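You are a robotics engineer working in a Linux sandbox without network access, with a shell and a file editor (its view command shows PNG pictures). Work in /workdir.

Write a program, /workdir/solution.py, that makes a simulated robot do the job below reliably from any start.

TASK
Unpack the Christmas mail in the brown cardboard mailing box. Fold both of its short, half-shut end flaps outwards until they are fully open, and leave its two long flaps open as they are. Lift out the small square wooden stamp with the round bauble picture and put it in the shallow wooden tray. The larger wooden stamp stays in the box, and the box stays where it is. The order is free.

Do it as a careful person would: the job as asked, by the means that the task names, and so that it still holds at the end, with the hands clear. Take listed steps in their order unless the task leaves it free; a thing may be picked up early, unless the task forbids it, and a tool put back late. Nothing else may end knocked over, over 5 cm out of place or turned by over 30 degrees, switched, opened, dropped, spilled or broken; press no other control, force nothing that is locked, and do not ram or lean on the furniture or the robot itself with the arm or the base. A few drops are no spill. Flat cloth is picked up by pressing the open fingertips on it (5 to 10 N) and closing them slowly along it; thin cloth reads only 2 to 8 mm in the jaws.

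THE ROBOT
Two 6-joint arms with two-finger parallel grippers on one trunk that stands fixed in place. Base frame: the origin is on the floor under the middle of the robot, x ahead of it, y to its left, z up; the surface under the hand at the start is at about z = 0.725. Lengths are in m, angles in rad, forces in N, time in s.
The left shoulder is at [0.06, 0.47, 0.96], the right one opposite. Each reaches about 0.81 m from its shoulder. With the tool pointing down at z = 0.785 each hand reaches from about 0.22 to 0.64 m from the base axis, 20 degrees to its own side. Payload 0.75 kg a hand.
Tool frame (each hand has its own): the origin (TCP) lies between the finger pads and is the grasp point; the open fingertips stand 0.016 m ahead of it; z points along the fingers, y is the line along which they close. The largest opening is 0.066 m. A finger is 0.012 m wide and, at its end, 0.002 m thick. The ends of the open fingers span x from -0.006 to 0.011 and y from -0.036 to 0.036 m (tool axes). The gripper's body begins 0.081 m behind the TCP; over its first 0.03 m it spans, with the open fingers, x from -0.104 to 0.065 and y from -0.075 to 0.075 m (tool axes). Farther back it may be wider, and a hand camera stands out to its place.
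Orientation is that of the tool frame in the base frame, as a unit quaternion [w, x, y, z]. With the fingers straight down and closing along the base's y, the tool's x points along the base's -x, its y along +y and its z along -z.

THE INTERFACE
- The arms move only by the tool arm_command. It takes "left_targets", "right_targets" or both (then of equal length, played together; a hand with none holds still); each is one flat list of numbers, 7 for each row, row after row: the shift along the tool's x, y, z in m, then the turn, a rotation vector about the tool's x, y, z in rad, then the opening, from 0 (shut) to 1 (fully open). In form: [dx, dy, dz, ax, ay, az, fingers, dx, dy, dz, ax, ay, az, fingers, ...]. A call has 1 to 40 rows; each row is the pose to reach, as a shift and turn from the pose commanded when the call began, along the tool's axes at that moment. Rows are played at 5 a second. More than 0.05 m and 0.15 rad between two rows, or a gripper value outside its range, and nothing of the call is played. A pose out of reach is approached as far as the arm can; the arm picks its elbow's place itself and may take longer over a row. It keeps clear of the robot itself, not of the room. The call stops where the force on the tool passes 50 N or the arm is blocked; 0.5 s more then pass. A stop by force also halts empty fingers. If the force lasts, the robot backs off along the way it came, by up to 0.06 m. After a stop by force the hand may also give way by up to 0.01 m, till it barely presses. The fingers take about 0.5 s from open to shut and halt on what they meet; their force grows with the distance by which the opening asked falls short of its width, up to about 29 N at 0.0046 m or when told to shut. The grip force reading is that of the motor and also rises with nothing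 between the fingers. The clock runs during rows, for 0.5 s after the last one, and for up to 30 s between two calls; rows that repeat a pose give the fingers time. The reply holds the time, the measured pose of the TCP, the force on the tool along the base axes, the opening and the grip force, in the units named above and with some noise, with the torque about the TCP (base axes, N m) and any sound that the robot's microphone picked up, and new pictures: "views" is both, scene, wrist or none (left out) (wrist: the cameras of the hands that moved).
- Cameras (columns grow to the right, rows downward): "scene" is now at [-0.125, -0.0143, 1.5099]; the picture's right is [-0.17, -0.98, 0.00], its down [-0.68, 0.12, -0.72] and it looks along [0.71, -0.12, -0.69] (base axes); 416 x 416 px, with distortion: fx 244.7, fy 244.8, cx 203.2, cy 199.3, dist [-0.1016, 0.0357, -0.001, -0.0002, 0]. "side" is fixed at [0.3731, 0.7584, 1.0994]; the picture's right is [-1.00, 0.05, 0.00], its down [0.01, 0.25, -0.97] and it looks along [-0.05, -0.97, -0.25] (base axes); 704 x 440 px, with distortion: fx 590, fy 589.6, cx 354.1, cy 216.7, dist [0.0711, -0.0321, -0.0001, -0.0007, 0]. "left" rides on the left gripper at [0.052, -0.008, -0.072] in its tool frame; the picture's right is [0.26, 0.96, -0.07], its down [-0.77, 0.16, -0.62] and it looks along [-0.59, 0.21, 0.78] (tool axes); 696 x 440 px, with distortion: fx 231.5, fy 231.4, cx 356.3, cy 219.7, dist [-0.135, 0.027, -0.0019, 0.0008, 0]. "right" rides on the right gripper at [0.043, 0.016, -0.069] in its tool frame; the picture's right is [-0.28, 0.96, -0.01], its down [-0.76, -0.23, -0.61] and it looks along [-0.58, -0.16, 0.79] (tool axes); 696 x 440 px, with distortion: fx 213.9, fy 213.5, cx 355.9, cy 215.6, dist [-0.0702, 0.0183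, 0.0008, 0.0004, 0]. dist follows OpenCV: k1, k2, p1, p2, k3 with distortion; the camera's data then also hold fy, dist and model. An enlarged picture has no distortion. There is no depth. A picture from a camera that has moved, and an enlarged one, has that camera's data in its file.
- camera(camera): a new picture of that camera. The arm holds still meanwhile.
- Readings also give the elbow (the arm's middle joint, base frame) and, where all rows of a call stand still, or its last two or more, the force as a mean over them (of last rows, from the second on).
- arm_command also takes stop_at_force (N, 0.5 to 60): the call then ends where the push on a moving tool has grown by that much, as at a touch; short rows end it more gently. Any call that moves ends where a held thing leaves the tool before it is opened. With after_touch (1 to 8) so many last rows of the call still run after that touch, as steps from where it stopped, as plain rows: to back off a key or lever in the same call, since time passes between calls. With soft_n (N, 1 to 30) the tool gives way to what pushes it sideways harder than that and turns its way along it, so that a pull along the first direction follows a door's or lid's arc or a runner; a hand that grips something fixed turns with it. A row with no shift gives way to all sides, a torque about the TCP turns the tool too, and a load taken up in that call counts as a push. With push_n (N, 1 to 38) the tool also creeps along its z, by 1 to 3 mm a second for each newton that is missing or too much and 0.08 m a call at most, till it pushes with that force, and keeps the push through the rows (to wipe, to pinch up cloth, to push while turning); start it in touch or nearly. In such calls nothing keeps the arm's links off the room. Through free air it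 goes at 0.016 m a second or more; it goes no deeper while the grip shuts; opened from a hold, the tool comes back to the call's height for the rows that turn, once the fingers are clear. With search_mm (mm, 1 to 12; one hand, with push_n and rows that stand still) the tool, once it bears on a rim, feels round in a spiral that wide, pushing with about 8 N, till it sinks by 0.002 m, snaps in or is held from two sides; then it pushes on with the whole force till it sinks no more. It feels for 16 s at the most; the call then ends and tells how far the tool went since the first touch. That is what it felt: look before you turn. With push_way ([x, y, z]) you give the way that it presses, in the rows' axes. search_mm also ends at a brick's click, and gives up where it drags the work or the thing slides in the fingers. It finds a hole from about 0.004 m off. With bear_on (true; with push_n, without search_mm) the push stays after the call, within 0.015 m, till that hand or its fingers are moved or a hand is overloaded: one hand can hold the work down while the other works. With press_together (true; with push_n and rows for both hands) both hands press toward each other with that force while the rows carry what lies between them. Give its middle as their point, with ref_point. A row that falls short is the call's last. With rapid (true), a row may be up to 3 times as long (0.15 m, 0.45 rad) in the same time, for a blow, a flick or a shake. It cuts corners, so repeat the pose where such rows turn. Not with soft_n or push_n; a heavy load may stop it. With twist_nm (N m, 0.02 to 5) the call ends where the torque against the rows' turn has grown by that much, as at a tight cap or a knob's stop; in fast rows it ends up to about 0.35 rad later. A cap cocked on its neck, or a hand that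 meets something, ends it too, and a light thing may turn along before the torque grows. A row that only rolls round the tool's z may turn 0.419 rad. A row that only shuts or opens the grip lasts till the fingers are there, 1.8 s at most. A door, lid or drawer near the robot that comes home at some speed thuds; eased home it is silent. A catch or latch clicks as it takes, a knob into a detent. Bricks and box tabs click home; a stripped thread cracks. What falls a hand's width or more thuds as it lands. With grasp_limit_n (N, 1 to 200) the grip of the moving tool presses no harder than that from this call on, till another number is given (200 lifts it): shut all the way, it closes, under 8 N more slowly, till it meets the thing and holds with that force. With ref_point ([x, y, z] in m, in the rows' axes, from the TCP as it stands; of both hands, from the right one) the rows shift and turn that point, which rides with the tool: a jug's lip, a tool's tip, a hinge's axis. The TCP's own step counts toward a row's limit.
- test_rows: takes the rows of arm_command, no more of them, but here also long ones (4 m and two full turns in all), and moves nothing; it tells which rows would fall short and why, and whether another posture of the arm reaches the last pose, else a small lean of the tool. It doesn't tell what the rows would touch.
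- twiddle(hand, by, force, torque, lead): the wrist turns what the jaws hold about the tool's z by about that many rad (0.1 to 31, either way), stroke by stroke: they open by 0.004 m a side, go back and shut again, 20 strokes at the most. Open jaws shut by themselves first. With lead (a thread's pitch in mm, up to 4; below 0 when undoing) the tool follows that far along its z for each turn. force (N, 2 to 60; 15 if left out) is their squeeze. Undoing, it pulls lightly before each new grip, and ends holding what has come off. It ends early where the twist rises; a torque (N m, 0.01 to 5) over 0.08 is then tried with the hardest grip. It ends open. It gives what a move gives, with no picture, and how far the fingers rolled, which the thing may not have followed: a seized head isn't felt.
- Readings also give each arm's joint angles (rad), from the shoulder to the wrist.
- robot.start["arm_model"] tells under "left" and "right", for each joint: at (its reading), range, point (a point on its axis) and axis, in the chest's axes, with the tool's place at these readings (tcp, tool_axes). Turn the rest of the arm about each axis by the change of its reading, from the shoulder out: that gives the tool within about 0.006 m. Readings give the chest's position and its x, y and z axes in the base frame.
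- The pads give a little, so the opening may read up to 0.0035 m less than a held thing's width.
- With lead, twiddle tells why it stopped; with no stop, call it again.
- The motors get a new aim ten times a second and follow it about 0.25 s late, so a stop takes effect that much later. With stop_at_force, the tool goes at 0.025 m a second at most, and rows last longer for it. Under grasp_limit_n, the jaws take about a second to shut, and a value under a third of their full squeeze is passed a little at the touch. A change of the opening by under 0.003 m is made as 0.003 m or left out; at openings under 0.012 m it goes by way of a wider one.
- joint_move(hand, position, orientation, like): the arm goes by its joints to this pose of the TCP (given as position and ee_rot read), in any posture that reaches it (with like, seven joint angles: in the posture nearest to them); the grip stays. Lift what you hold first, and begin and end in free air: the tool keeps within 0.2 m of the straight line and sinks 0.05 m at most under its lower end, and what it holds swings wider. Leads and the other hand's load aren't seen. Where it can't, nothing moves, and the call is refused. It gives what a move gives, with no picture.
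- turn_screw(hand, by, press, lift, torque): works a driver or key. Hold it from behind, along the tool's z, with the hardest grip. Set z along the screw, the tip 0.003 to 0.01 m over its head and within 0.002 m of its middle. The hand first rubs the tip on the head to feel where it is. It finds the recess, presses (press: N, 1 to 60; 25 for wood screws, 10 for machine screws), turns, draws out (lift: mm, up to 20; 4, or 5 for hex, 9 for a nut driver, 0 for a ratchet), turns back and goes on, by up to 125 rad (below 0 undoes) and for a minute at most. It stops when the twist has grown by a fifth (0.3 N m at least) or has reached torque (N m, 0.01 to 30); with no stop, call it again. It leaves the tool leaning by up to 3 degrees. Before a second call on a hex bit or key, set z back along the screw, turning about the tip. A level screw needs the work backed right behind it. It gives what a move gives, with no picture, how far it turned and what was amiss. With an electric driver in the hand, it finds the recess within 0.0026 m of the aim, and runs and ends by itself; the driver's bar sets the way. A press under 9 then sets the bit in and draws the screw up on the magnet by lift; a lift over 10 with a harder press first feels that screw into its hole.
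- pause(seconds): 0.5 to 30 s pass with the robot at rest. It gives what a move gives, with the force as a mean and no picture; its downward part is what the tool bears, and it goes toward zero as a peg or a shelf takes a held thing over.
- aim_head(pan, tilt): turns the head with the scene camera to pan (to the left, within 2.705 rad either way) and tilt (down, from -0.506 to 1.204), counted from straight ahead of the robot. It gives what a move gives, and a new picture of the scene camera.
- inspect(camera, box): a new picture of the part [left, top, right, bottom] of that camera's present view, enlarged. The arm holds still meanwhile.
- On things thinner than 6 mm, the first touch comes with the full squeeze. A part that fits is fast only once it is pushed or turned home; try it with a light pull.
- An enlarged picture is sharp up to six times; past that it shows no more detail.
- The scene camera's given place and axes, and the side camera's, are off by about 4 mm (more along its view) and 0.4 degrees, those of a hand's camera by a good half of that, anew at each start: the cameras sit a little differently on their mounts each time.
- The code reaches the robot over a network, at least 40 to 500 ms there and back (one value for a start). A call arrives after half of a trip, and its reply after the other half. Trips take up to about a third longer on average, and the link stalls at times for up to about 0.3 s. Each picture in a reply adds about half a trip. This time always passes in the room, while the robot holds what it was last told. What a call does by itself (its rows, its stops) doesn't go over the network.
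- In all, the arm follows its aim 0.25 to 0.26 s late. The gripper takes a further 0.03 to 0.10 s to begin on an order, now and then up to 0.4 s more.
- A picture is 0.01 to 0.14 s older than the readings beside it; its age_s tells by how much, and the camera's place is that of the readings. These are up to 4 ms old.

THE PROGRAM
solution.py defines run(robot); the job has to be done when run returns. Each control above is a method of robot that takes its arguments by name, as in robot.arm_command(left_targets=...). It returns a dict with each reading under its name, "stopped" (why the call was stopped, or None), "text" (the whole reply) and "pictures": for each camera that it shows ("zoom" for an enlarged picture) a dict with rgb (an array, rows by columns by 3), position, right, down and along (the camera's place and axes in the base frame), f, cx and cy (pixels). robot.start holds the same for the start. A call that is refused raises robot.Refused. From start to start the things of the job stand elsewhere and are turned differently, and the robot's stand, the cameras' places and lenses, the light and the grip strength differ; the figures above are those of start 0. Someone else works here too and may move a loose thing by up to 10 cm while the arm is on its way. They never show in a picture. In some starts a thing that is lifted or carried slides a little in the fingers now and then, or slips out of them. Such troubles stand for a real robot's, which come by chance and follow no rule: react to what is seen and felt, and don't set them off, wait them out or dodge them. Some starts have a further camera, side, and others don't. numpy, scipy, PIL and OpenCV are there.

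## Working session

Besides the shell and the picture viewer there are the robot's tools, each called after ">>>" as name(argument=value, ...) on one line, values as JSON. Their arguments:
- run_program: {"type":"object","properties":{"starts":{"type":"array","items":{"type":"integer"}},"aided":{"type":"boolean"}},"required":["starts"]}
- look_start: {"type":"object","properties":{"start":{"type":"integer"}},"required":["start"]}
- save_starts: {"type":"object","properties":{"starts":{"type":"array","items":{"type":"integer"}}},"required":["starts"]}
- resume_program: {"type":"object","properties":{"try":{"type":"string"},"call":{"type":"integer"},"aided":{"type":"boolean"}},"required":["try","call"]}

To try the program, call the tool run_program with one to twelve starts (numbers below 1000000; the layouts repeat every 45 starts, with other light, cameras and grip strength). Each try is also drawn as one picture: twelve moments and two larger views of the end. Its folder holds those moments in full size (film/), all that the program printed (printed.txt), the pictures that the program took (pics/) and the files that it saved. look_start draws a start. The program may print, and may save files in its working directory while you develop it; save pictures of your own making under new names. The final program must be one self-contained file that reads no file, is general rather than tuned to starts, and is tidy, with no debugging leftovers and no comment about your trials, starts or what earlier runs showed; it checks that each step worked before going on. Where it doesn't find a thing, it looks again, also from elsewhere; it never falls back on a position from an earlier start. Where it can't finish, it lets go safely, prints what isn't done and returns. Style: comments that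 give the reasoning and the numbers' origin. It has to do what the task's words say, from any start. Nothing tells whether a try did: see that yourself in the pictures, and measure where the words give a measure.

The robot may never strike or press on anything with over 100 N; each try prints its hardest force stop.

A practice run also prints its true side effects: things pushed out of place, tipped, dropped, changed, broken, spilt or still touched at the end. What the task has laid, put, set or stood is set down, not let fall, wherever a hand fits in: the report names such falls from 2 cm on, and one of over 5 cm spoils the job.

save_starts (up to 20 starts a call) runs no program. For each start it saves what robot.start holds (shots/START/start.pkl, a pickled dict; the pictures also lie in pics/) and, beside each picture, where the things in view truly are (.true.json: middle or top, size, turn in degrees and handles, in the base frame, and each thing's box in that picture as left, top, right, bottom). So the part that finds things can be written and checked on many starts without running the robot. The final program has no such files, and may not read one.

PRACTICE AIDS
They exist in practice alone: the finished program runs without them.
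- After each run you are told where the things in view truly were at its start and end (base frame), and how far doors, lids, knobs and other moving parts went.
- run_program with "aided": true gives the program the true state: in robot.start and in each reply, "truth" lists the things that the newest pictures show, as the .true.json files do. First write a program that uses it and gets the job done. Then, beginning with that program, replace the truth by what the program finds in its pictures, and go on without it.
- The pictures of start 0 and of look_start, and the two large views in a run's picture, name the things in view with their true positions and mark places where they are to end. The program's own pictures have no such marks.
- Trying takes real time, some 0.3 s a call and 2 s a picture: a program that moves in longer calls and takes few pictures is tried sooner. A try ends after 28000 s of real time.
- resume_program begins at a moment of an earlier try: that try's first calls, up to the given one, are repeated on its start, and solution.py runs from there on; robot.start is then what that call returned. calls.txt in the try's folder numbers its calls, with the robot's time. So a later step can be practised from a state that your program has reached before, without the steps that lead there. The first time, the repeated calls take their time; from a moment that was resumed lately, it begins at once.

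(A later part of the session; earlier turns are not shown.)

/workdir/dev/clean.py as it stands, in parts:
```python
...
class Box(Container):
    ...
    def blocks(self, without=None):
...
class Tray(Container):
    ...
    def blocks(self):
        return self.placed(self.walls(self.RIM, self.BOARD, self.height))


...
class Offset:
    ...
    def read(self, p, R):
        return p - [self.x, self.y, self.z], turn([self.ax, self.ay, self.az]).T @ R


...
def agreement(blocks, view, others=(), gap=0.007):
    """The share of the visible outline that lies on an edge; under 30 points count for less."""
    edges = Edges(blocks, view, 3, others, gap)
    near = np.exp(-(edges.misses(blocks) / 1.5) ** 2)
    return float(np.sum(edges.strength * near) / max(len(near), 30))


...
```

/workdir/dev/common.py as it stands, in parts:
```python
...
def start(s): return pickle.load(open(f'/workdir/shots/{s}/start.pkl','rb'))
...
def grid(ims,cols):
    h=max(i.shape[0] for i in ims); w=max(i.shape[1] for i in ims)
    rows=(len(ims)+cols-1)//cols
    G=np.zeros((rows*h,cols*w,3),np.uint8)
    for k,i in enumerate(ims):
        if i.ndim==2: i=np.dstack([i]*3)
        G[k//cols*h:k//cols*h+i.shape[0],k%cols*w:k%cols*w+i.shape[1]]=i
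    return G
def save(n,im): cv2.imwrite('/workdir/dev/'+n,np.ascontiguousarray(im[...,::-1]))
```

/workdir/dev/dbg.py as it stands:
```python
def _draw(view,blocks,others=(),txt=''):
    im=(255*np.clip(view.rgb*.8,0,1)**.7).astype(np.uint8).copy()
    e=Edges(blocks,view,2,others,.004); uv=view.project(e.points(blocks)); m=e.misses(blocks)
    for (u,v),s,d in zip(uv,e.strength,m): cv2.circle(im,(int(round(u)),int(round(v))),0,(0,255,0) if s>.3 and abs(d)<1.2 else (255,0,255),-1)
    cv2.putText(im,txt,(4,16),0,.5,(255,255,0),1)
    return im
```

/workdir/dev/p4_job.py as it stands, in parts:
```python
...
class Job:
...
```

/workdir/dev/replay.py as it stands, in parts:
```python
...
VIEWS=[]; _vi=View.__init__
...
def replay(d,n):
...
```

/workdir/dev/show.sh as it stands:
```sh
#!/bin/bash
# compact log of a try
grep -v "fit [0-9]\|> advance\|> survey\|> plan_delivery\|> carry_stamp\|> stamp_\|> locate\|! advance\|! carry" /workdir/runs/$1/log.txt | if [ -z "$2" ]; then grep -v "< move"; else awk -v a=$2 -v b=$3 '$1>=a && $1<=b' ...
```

```bash
cd /workdir/dev; for s in 11 104 106 108; do ./show.sh 014_start$s 0 999 | grep -B3 -A3 "! move\|! grip" | cut -c1-160; echo; done; cat > d1.py <<'E'
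import pickle,numpy as np,glob,re,sys
np.set_printoptions(suppress=True,precision=1,linewidth=200)
for d in sorted(sum((glob.glob(f'/workdir/runs/{a}*') for a in sys.argv[1:]),[])):
    try: st,L=pickle.load(open(d+'/rec.pkl','rb'))
    except: continue
    log=open(d+'/log.txt').read().split('\n')
    for j,l in enumerate(log):
        if '> touch_down' in l:
            i=int(l.split()[0]); side=l.split()[-1]
            e=next(int(m.split()[0]) for m in log[j+1:] if 'touch_down' in m)
            z=np.array([L[k][2][side+'_position'][2] for k in range(i-1,e)])
            f=np.array([L[k][2][side+'_force'][2] for k in range(i-1,e)])
            print(d[14:],side,'dz',np.diff(z)*1e3,'f',f)
E
python3 d1.py 014 012
```

```text
 26 < grip left width 0.0058 at [0.496 0.327 0.789] 3s
 27 < move left [0.497 0.338 0.796] err [1. 0. 2.] [57.3, 30.0] [[0.505, 0.218, 0.731], -87.0, 0] 6s
 28 < move left [0.496 0.351 0.8 ] err [ 0. -0. 2.] [76.9, 30.0] [[0.506, 0.217, 0.731], -87.0, 0] 4s
 29 ! move Trouble('the left arm stopped: stopped in row 13 (left hand): the held thing left the tool; the commanded pose is now the measured one')
 30 < grip left width 0.0659 at [0.496 0.363 0.8 ] 2s
 30 ! open_flap Trouble('the left arm stopped: stopped in row 13 (left hand): the held thing left the tool; the commanded pose is now the measured one')
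 31 < move left [0.496 0.363 0.875] err [ 0. -0. 5.] [95.3, 30.0] [[0.506, 0.217, 0.731], -87.0, 0] 3s

 23 < move left [0.507 0.269 0.927] err [-1. -1. -0.] [34.3, 30.0] [[0.527, 0.113, 0.844], -81.0, 0] 2s
 24 < move left [0.506 0.275 0.934] err [0. 1. 1.] [43.7, 30.0] [[0.527, 0.116, 0.844], -81.0, 0] 3s
 25 < move left [0.509 0.256 0.911] err [2. 1. 1.] [43.7, 30.0] [[0.527, 0.116, 0.844], -81.0, 0] 2s
 26 ! grip Trouble('the left arm stopped: stopped in row 10 (left hand): the held thing left the tool; the commanded pose is now the measured one')
 27 < grip left width 0.0656 at [0.511 0.258 0.915] 2s
 27 ! open_flap Trouble('the left arm stopped: stopped in row 10 (left hand): the held thing left the tool; the commanded pose is now the measured one')
 28 < move left [0.511 0.258 1. ] err [-1. -0. 5.] [49.2, 30.0] [[0.529, 0.114, 0.844], -81.0, 0] 4s

 45 < move left [0.514 0.026 0.813] err [-0. -0. -1.] [126.7, 47.7] [[0.527, 0.163, 0.734], -98.0, 0] 2s
 46 < move left [0.517 0.05 0.785] err [ 2. -3. 5.] [126.7, 48.4] [[0.527, 0.163, 0.734], -98.0, 0] 2s
 47 < move left [0.517 0.05 0.785] err [-1. 2. -0.] [126.7, 48.4] [[0.527, 0.163, 0.734], -98.0, 0] 1s
 48 ! grip Trouble('the left arm stopped: stopped in row 12 (left hand): the held thing left the tool; the commanded pose is now the measured one')
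 49 < grip left width 0.0660 at [0.516 0.049 0.787] 1s
 49 ! open_flap Trouble('the left arm stopped: stopped in row 12 (left hand): the held thing left the tool; the commanded pose is now the measured one')
 50 < move left [0.516 0.049 0.872] err [-0. 0. 1.] [126.7, 38.8] [[0.527, 0.163, 0.734], -98.0, 0] 3s

 25 < move left [0.564 0.284 0.911] err [0. 1. 5.] [49.4, 30.0] [[0.547, 0.144, 0.846], -92.0, 0] 2s
 26 < move left [0.564 0.284 0.911] err [ 1. -0. 1.] [49.4, 30.0] [[0.547, 0.144, 0.846], -92.0, 0] 1s
 27 < grip left width 0.0061 at [0.566 0.284 0.91 ] 3s
 28 ! move Trouble('the left arm stopped: stopped in row 5 (left hand): the held thing left the tool; the commanded pose is now the measured one')
 29 < grip left width 0.0654 at [0.566 0.286 0.912] 2s
 29 ! open_flap Trouble('the left arm stopped: stopped in row 5 (left hand): the held thing left the tool; the commanded pose is now the measured one')
 30 < move left [0.566 0.286 1.003] err [-1. -0. 6.] [46.8, 30.0] [[0.546, 0.143, 0.846], -92.0, 0] 3s

012_start105 left dz [-7.4 -3.9 -1.4  0.1] f [ 4.6  3.8 10.  16.6  6.5]
012_start105 right dz [-8.6 -8.3 -0.4 -1.9 -0.1] f [ 5.   4.8  4.1 12.  15.5  7.8]
012_start110 left dz [-9.1 -6.3 -8.5 -0.5  0.  -0.1] f [ 4.6  4.2  5.3  6.8 11.5 17.6 10.1]
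012_start110 right dz [-4.5 -0.5  0. ] f [ 6.5 11.9 21.3  8.6]
012_start112 left dz [-6.7 -2.9 -1.6  0. ] f [ 3.6  5.2  8.9 13.2  5.6]
012_start112 right dz [-3.3 -1.9  0.1] f [ 6.  12.5 22.   9.5]
012_start114 left dz [-6.5 -8.3 -6.4 -0.1  0.1] f [ 5.8  5.9  5.4  6.8 14.7  3.8]
012_start114 right dz [-8.2 -7.3 -0.1 -0.3  0.2] f [ 5.4  5.3  4.9 13.2 15.3  3. ]
012_start122 left dz [-8.8 -8.3 -7.1 -3.9 -2.1  0.1] f [ 5.4  5.7  5.6  4.8  8.8 15.7  5.9]
012_start122 right dz [-8.6 -8.  -7.9 -1.6 -4.  -0.2] f [ 6.2  6.4  6.   5.8 12.6 14.8  7.5]
012_start124 left dz [-8.  -2.6 -5.2 -0.1  0.1] f [ 4.9  4.6 11.  11.9 17.7  5.9]
012_start124 right dz [-0.9 -0.7  0.2] f [14.1 24.8 30.  13.6]
012_start131 left dz [-8.3 -8.8 -4.3 -0.4  0.3] f [ 5.5  5.1  4.1  8.9 15.   8.3]
012_start131 right dz [-7.9 -7.9 -1.1 -3.6 -0.3] f [ 6.2  6.3  6.5 15.9 19.2 10.3]
012_start91 left dz [-6.7 -7.4 -7.5 -1.3 -0.1] f [ 5.9  5.2  6.5  5.2 12.4  8.8]
012_start91 right dz [-7.  -7.5 -1.1 -2.4  0.4] f [ 5.7  5.6  4.9 12.2 21.6  8. ]
012_start92 left dz [-9.  -6.7 -6.8 -2.5  0.1  0. ] f [ 5.   4.4  5.4  4.9 12.6 20.9  8.8]
012_start92 right dz [-9.5 -7.4 -1.9 -5.5 -0.5  0.4] f [ 7.2  5.5  6.3 17.5 17.9 31.7 10.7]
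012_start94 left dz [-8.  -4.7 -1.7  0.3] f [ 3.8  4.3  8.8 10.4  3.9]
012_start94 right dz [-7.1 -7.3 -1.  -0.3  0.1] f [ 6.4  5.5  6.8 16.4 20.1  6.2]
012_start95 left dz [ -5.7 -12.1  -1.1   0.1  -0.1] f [ 5.5  4.3  3.2  9.3 14.6  4.2]
012_start95 right dz [-9.1 -8.  -3.   0.   0. ] f [ 5.3  6.1  5.5 11.2 16.4  7.3]
014_start104 left dz [-7.4 -7.2 -0.8 -0.9 -0.1] f [ 5.   5.1  5.9 10.3 11.8  4.1]
014_start104 right dz [-7.1 -2.4  0.   0.1] f [ 4.9  6.6  9.9 18.1  9.3]
014_start106 left dz [-8.2 -6.4  0.  -0.2] f [ 6.   4.7  6.1 12.9  3.9]
014_start106 right dz [-9.6 -7.6  0.1 -1.   0.1] f [ 5.3  6.3  9.1 18.3 23.7  9.7]
014_start108 left dz [-10.2  -2.6  -0.2  -0.1] f [ 4.7  3.1  7.8 15.3  9.6]
014_start108 right dz [-7.6 -8.8 -4.2 -0.1  0. ] f [ 5.7  6.1  6.4 10.7 20.  11.2]
014_start11 left dz [-8.1 -9.3 -2.3  0.   0. ] f [ 5.6  5.   5.7 14.7 26.4 11.3]
014_start11 right dz [-8.6 -4.1  0.2  0.2] f [ 5.1  4.7 10.2 19.3  4.4]
014_start116 left dz [-9.3 -7.5 -3.3 -0.2  0.2] f [ 4.8  4.8  4.5 13.3 20.6  7.7]
014_start116 right dz [-7.8 -7.8 -1.6 -0.3 -0.1] f [ 5.6  5.6  4.4 14.9 27.1  9.7]
014_start120 left dz [ -4.6 -10.5  -8.7  -0.5   0.    0.1] f [ 3.7  4.5  5.3  6.  10.  15.2  3.7]
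014_start120 right dz [-8.3 -7.9 -4.9 -0.2  0. ] f [ 6.8  6.1  5.3 10.8 25.2  8.7]
014_start93 left dz [-8.6 -8.4 -4.5 -1.4  0. ] f [ 6.4  5.2  5.4  7.6 18.2  9.4]
014_start93 right dz [-7.2 -8.8 -4.3 -1.6  0.1] f [ 6.9  5.4  4.5 13.5 17.9  5.8]
014_start96 left dz [-9.  -5.3 -0.4 -0.2] f [ 5.2  6.1 10.2 14.   5.9]
014_start96 right dz [-7.7 -8.  -7.7 -0.9  0. ] f [ 6.1  6.4  6.4  7.2 24.7  4.2]
014_start96 right dz [-7.6 -7.2 -2.5 -0.8  0. ] f [ 6.1  6.4  9.4 25.  42.7  7.7]
014_start97 left dz [-7.9 -8.7 -3.6  0.  -0.2] f [ 5.5  4.2  4.5 12.2 14.6  8.5]
014_start97 right dz [-7.9 -7.5 -0.5 -1.4 -0.2] f [ 6.7  4.8  6.8 17.5 22.8  7.6]
014_start98 left dz [-5.2 -1.5  0.2] f [4.2 4.7 6.1 3.2]
```

```bash
cd /workdir/dev; ls ../runs/014_start96 ../runs/014_start96/pics | head -70; cat replay.py dbg.py common.py
```

```text
../runs/014_start96:
calls.txt
film
film.png
log.txt
pics
printed.txt
rec.pkl
solution.py

../runs/014_start96/pics:
000_left.json
000_left.png
000_right.json
000_right.png
000_scene.json
000_scene.png
000_side.json
000_side.png
005_scene.json
005_scene.png
006_zoom.json
006_zoom.png
007_zoom.json
007_zoom.png
008_zoom.json
008_zoom.png
012_left.json
012_left.png
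016_left.json
016_left.png
020_left.json
020_left.png
023_left.json
023_left.png
052_zoom.json
052_zoom.png
053_zoom.json
053_zoom.png
057_left.json
057_left.png
076_zoom.json
076_zoom.png
077_zoom.json
077_zoom.png
080_right.json
080_right.png
084_right.json
084_right.png
088_right.json
088_right.png
103_zoom.json
103_zoom.png
104_zoom.json
104_zoom.png
105_zoom.json
105_zoom.png
109_left.json
109_left.png
112_left.json
112_left.png
115_left.json
115_left.png
119_left.json
119_left.png
137_zoom.json
137_zoom.png
138_zoom.json
138_zoom.png
139_zoom.json
"""Replays a recorded try against the present code; returns the job when call n is asked for."""
from common import *
import time
for f in ('p1_vision.py','p2_arm.py','p3_plan.py','p4_job.py','dbg.py'): exec(open('/workdir/dev/'+f).read())
np.set_printoptions(suppress=True,linewidth=200,precision=3)
class End(BaseException): pass
class Play:
    class Refused(Exception): pass
    def __init__(s,d,n):
        s.start,s.L=pickle.load(open(glob.glob(f'/workdir/runs/{d}')[-1]+'/rec.pkl','rb')); s.i=0; s.n=min(n,len(s.L))
    def __getattr__(s,name):
        def call(**k):
            if s.i>=s.n: raise End()
            if s.L[s.i][0]!=name:
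                if name=='arm_command': return [r for n,_,r in s.L[:s.i] if 'left_position' in r][-1]
                while s.L[s.i][0]=='arm_command': s.i+=1
                assert s.L[s.i][0]==name,(s.i,name,s.L[s.i][0])
            s.i+=1; return s.L[s.i-1][2]
        return call
VIEWS=[]; _vi=View.__init__
def _init(s,*a,**k): _vi(s,*a,**k); VIEWS.append(s)
View.__init__=_init
def replay(d,n):
    job=Job(Play(d,n))
    try:
        while job.undone:
            try: job.advance()
            except Trouble as t: print('trouble',t)
    except End: pass
    return job
def _draw(view,blocks,others=(),txt=''):
    im=(255*np.clip(view.rgb*.8,0,1)**.7).astype(np.uint8).copy()
    e=Edges(blocks,view,2,others,.004); uv=view.project(e.points(blocks)); m=e.misses(blocks)
    for (u,v),s,d in zip(uv,e.strength,m): cv2.circle(im,(int(round(u)),int(round(v))),0,(0,255,0) if s>.3 and abs(d)<1.2 else (255,0,255),-1)
    cv2.putText(im,txt,(4,16),0,.5,(255,255,0),1)
    return im
import json,glob,pickle,sys,numpy as np,cv2
def truth(s):
    T={}
    for f in glob.glob(f'/workdir/shots/{s}/pics/*.true.json'):
        for t in json.load(open(f))['things']:
            T[t['name']+('_top' if 'top' in t else '')]=t
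    return T
def start(s): return pickle.load(open(f'/workdir/shots/{s}/start.pkl','rb'))
def starts(): return sorted(int(p.split('/')[-1]) for p in glob.glob('/workdir/shots/*'))
def grid(ims,cols):
    h=max(i.shape[0] for i in ims); w=max(i.shape[1] for i in ims)
    rows=(len(ims)+cols-1)//cols
    G=np.zeros((rows*h,cols*w,3),np.uint8)
    for k,i in enumerate(ims):
        if i.ndim==2: i=np.dstack([i]*3)
        G[k//cols*h:k//cols*h+i.shape[0],k%cols*w:k%cols*w+i.shape[1]]=i
    return G
def save(n,im): cv2.imwrite('/workdir/dev/'+n,np.ascontiguousarray(im[...,::-1]))
```

```bash
cd /workdir/dev; cat > d2.py <<'E'
from replay import *
ims=[]
_look=Job.look
def lk(j,arm,at):
    try: return _look(j,arm,at)
    finally:
        if isinstance(at,Tray):
            v=VIEWS[-1]; ims.append(_draw(v,np.concatenate([j.box.blocks(),j.tray.blocks()]),(),'%.2f'%agreement(j.tray.blocks(),v,j.box.blocks())))
            print(j.tray)
Job.look=lk
for d in sys.argv[1:]:
    j=replay(d,999)
    print([t for t in j.robot.start['truth'] if 'tray' in t['name']])
save('v.png',grid(ims,2))
E
python3 d2.py 014_start96 014_start93
```

```text
Traceback (most recent call last):
  File "/workdir/dev/d2.py", line 12, in <module>
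    j=replay(d,999)
  File "/workdir/dev/replay.py", line 27, in replay
    try: job.advance()
         ~~~~~~~~~~~^^
  File "<string>", line 320, in advance
  File "<string>", line 301, in carry_stamp
  File "<string>", line 262, in deliver
  File "<string>", line 168, in approach
  File "/workdir/dev/d2.py", line 8, in lk
    v=VIEWS[-1]; ims.append(_draw(v,np.concatenate([j.box.blocks(),j.tray.blocks()]),(),'%.2f'%agreement(j.tray.blocks(),v,j.box.blocks())))
                            ^^^^^
NameError: name '_draw' is not defined
```

View /workdir/dev/v.png

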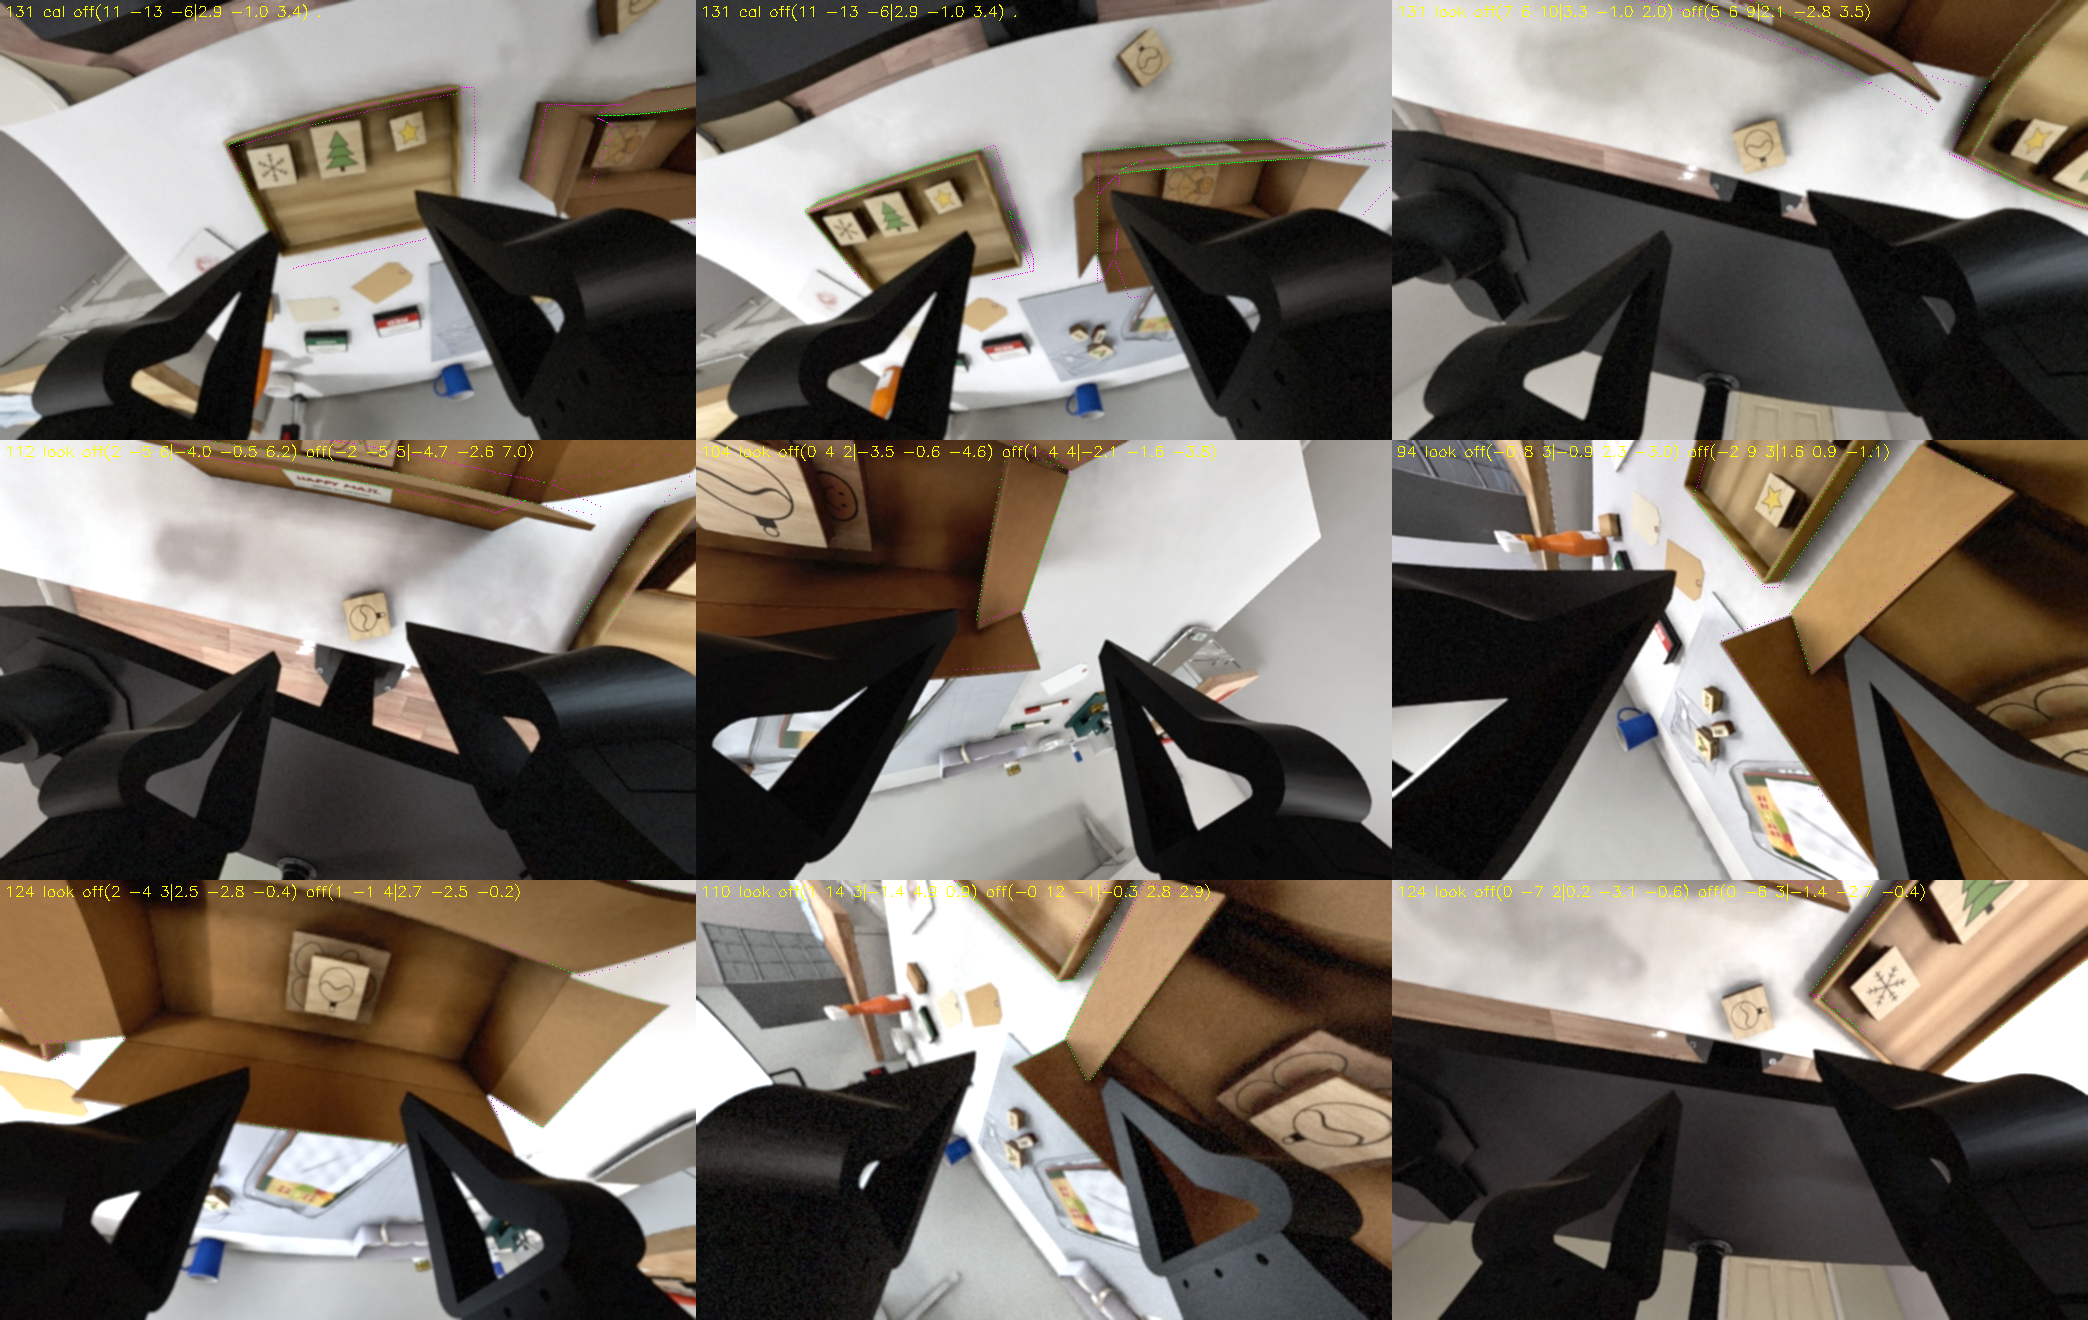

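```bash
cd /workdir/dev; sed -i '1a from replay import _draw' d2.py; python3 d2.py 014_start96 014_start93
```

```text
Tray(x=0.38385228485708606, y=-0.28373230445562375, z=0.6940299184457298, yaw=-0.24884268733427917, length=0.29274441714036464, width=0.17864324059684417, height=0.016261585779490256)
trouble the right arm stopped: stopped in row 8 (right hand): the force on the tool passed its limit at 50 N (the readings are from after the stop); the commanded pose is now the measured one
Tray(x=0.3842462733887272, y=-0.283602376544422, z=0.6940299184457298, yaw=-0.24978804489602935, length=0.29274441714036464, width=0.17864324059684417, height=0.016261585779490256)
trouble the tray may no longer be where it was
Tray(x=0.38414277866359886, y=-0.28361408548850414, z=0.6940299184457298, yaw=-0.24963991282887835, length=0.29274441714036464, width=0.17864324059684417, height=0.016261585779490256)
[{'name': 'wooden stamp tray', 'top': [0.38, -0.282, 0.706], 'size': [0.279, 0.163], 'yaw': -104.0}, {'name': 'wooden stamp tray', 'centre': [0.38, -0.282, 0.713], 'size': [0.295, 0.177, 0.025], 'yaw': -104.0, 'tilt': 0, 'foot_top_z': [0.701, 0.726]}]
trouble the left arm stopped: stopped in row 12 (left hand): the held thing left the tool; the commanded pose is now the measured one
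trouble the left arm stopped: stopped in row 12 (left hand): the held thing left the tool; the commanded pose is now the measured one
trouble the left arm stopped: stopped in row 12 (left hand): the held thing left the tool; the commanded pose is now the measured one
trouble the left arm stopped: stopped in row 12 (left hand): the held thing left the tool; the commanded pose is now the measured one
Tray(x=0.3889235644038717, y=-0.19118696790952294, z=0.8033125307862929, yaw=-0.8201175419118195, length=0.2871508152273847, width=0.23072138060110697, height=0.02146086641166557)
trouble the tray may no longer be where it was
Tray(x=0.38895923325991627, y=-0.19114381825860952, z=0.8033125307862929, yaw=-0.8197648793661054, length=0.2871508152273847, width=0.23072138060110697, height=0.02146086641166557)
[{'name': 'wooden stamp tray', 'top': [0.384, -0.185, 0.806], 'size': [0.276, 0.208], 'yaw': -137.0}, {'name': 'wooden stamp tray', 'centre': [0.384, -0.185, 0.815], 'size': [0.291, 0.226, 0.032], 'yaw': -137.0, 'tilt': 0, 'foot_top_z': [0.799, 0.831]}]
```

View /workdir/dev/v.png

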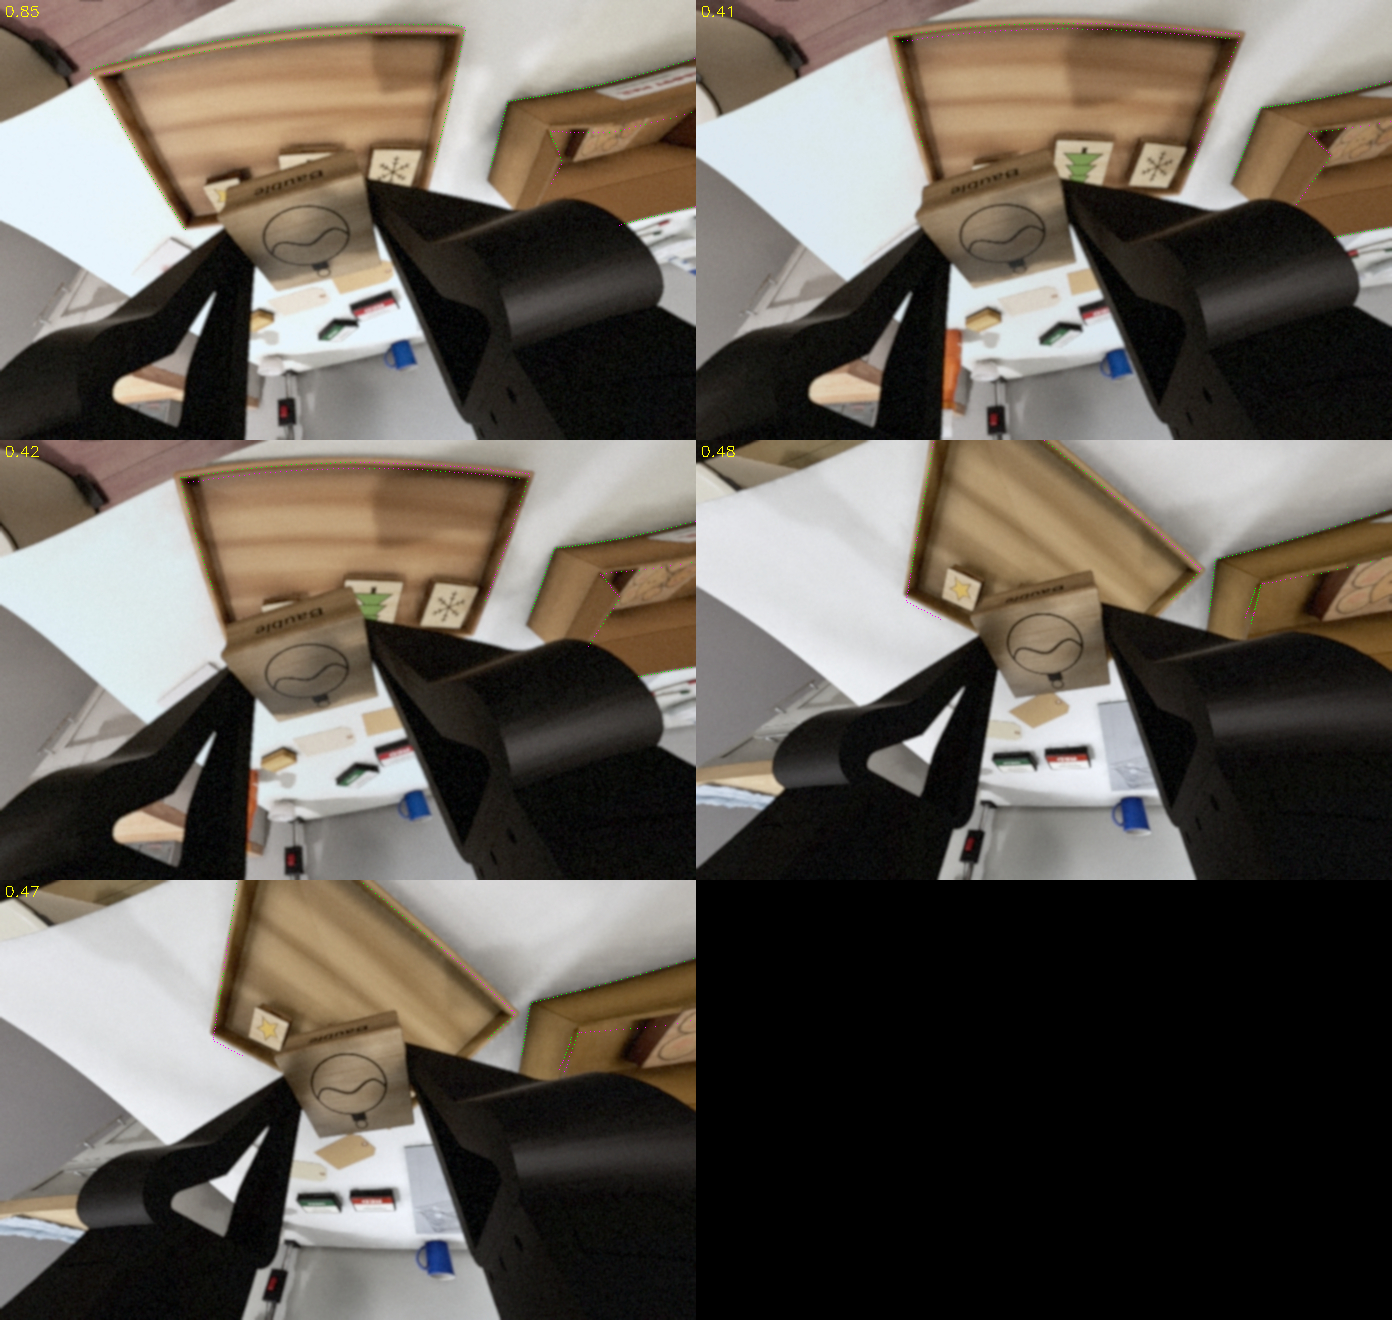

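```bash
cd /workdir/runs; grep -l "left the tool" */printed.txt */log.txt 2>/dev/null; for d in $(grep -l "! pick.*left the tool\|! deliver.*left the tool" */log.txt); do echo $d; grep -B2 -A0 "! move.*left the tool" $d | cut -c1-170;  grep "locate_stamp" $d | cut -c1-200; done; ls | sed 's/_start.*//' | uniq -c
```

```text
011_start30/printed.txt
012_start94/printed.txt
014_start104/printed.txt
014_start106/printed.txt
014_start108/printed.txt
014_start11/printed.txt
014_start93/printed.txt
011_start30/log.txt
012_start94/log.txt
014_start104/log.txt
014_start106/log.txt
014_start108/log.txt
014_start11/log.txt
014_start93/log.txt
011_start30/log.txt
 65       < move None left [0.541 0.067 0.756] err [-1. -0.  5.] 2s
 66       < grip None left width 0.0413 at [0.541 0.068 0.759] 2s
 67       ! move Trouble('the left arm stopped: stopped in row 18 (left hand): the held thing left the tool; the commanded pose is now the measured one')
 51   > locate_stamp .
 57   < locate_stamp None Stamp(0.543 0.064 0.757 y357.7 s0.0422) TRUE [0.54, 0.062, 0.746] [0.736, 0.757] [0.042, 0.042, 0.02] [-92.0, 0]  8s
 73   > locate_stamp .
 79   < locate_stamp None Stamp(0.539 0.063 0.763 y355.8 s0.0412) TRUE [0.538, 0.063, 0.746] [0.736, 0.757] [0.042, 0.042, 0.02] [-94.0, 0]  9s
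104   > locate_stamp .
105   < locate_stamp None Stamp(0.372 -0.006 0.735 y59.7 s0.0418) TRUE [0.372, -0.005, 0.723] [0.712, 0.733] [0.042, 0.042, 0.02] [-31.0, 0]  1s
140   > locate_stamp .
141   < locate_stamp None Stamp(0.461 -0.321 0.741 y269.8 s0.0415) TRUE [0.46, -0.321, 0.728] [0.718, 0.738] [0.042, 0.042, 0.02] [180.0, 0]  1s
012_start94/log.txt
 66       < move None left [0.543 0.121 0.86 ] err [ 1.  2. -1.] 1s
 67       < grip None left width 0.0446 at [0.544 0.124 0.859] 1s
 68       ! move Trouble('the left arm stopped: stopped in row 13 (left hand): the held thing left the tool; the commanded pose is now the measured one')
 48   > locate_stamp .
 54   < locate_stamp None Stamp(0.539 0.120 0.861 y352.8 s0.0461) TRUE [0.544, 0.117, 0.843] [0.831, 0.855] [0.046, 0.046, 0.025] [-97.0, 0]  9s
 74   > locate_stamp .
 80   < locate_stamp None Stamp(0.549 0.124 0.862 y8.4 s0.0461) TRUE [0.555, 0.121, 0.843] [0.831, 0.855] [0.046, 0.046, 0.025] [-81.0, 0]  10s
103   > locate_stamp .
104   < locate_stamp None Stamp(0.335 -0.034 0.832 y300.2 s0.0459) TRUE [0.342, -0.037, 0.814] [0.802, 0.826] [0.046, 0.046, 0.025] [-149.0, 0]  1s
139   > locate_stamp .
140   < locate_stamp None Stamp(0.439 -0.244 0.838 y0.3 s0.0459) TRUE [0.447, -0.246, 0.821] [0.808, 0.833] [0.046, 0.046, 0.025] [-89.0, 0]  1s
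      1 004
      1 005
      3 006
      6 007
      3 008
      1 009
      1 010
      4 011
     12 012
      4 013
     10 014
```

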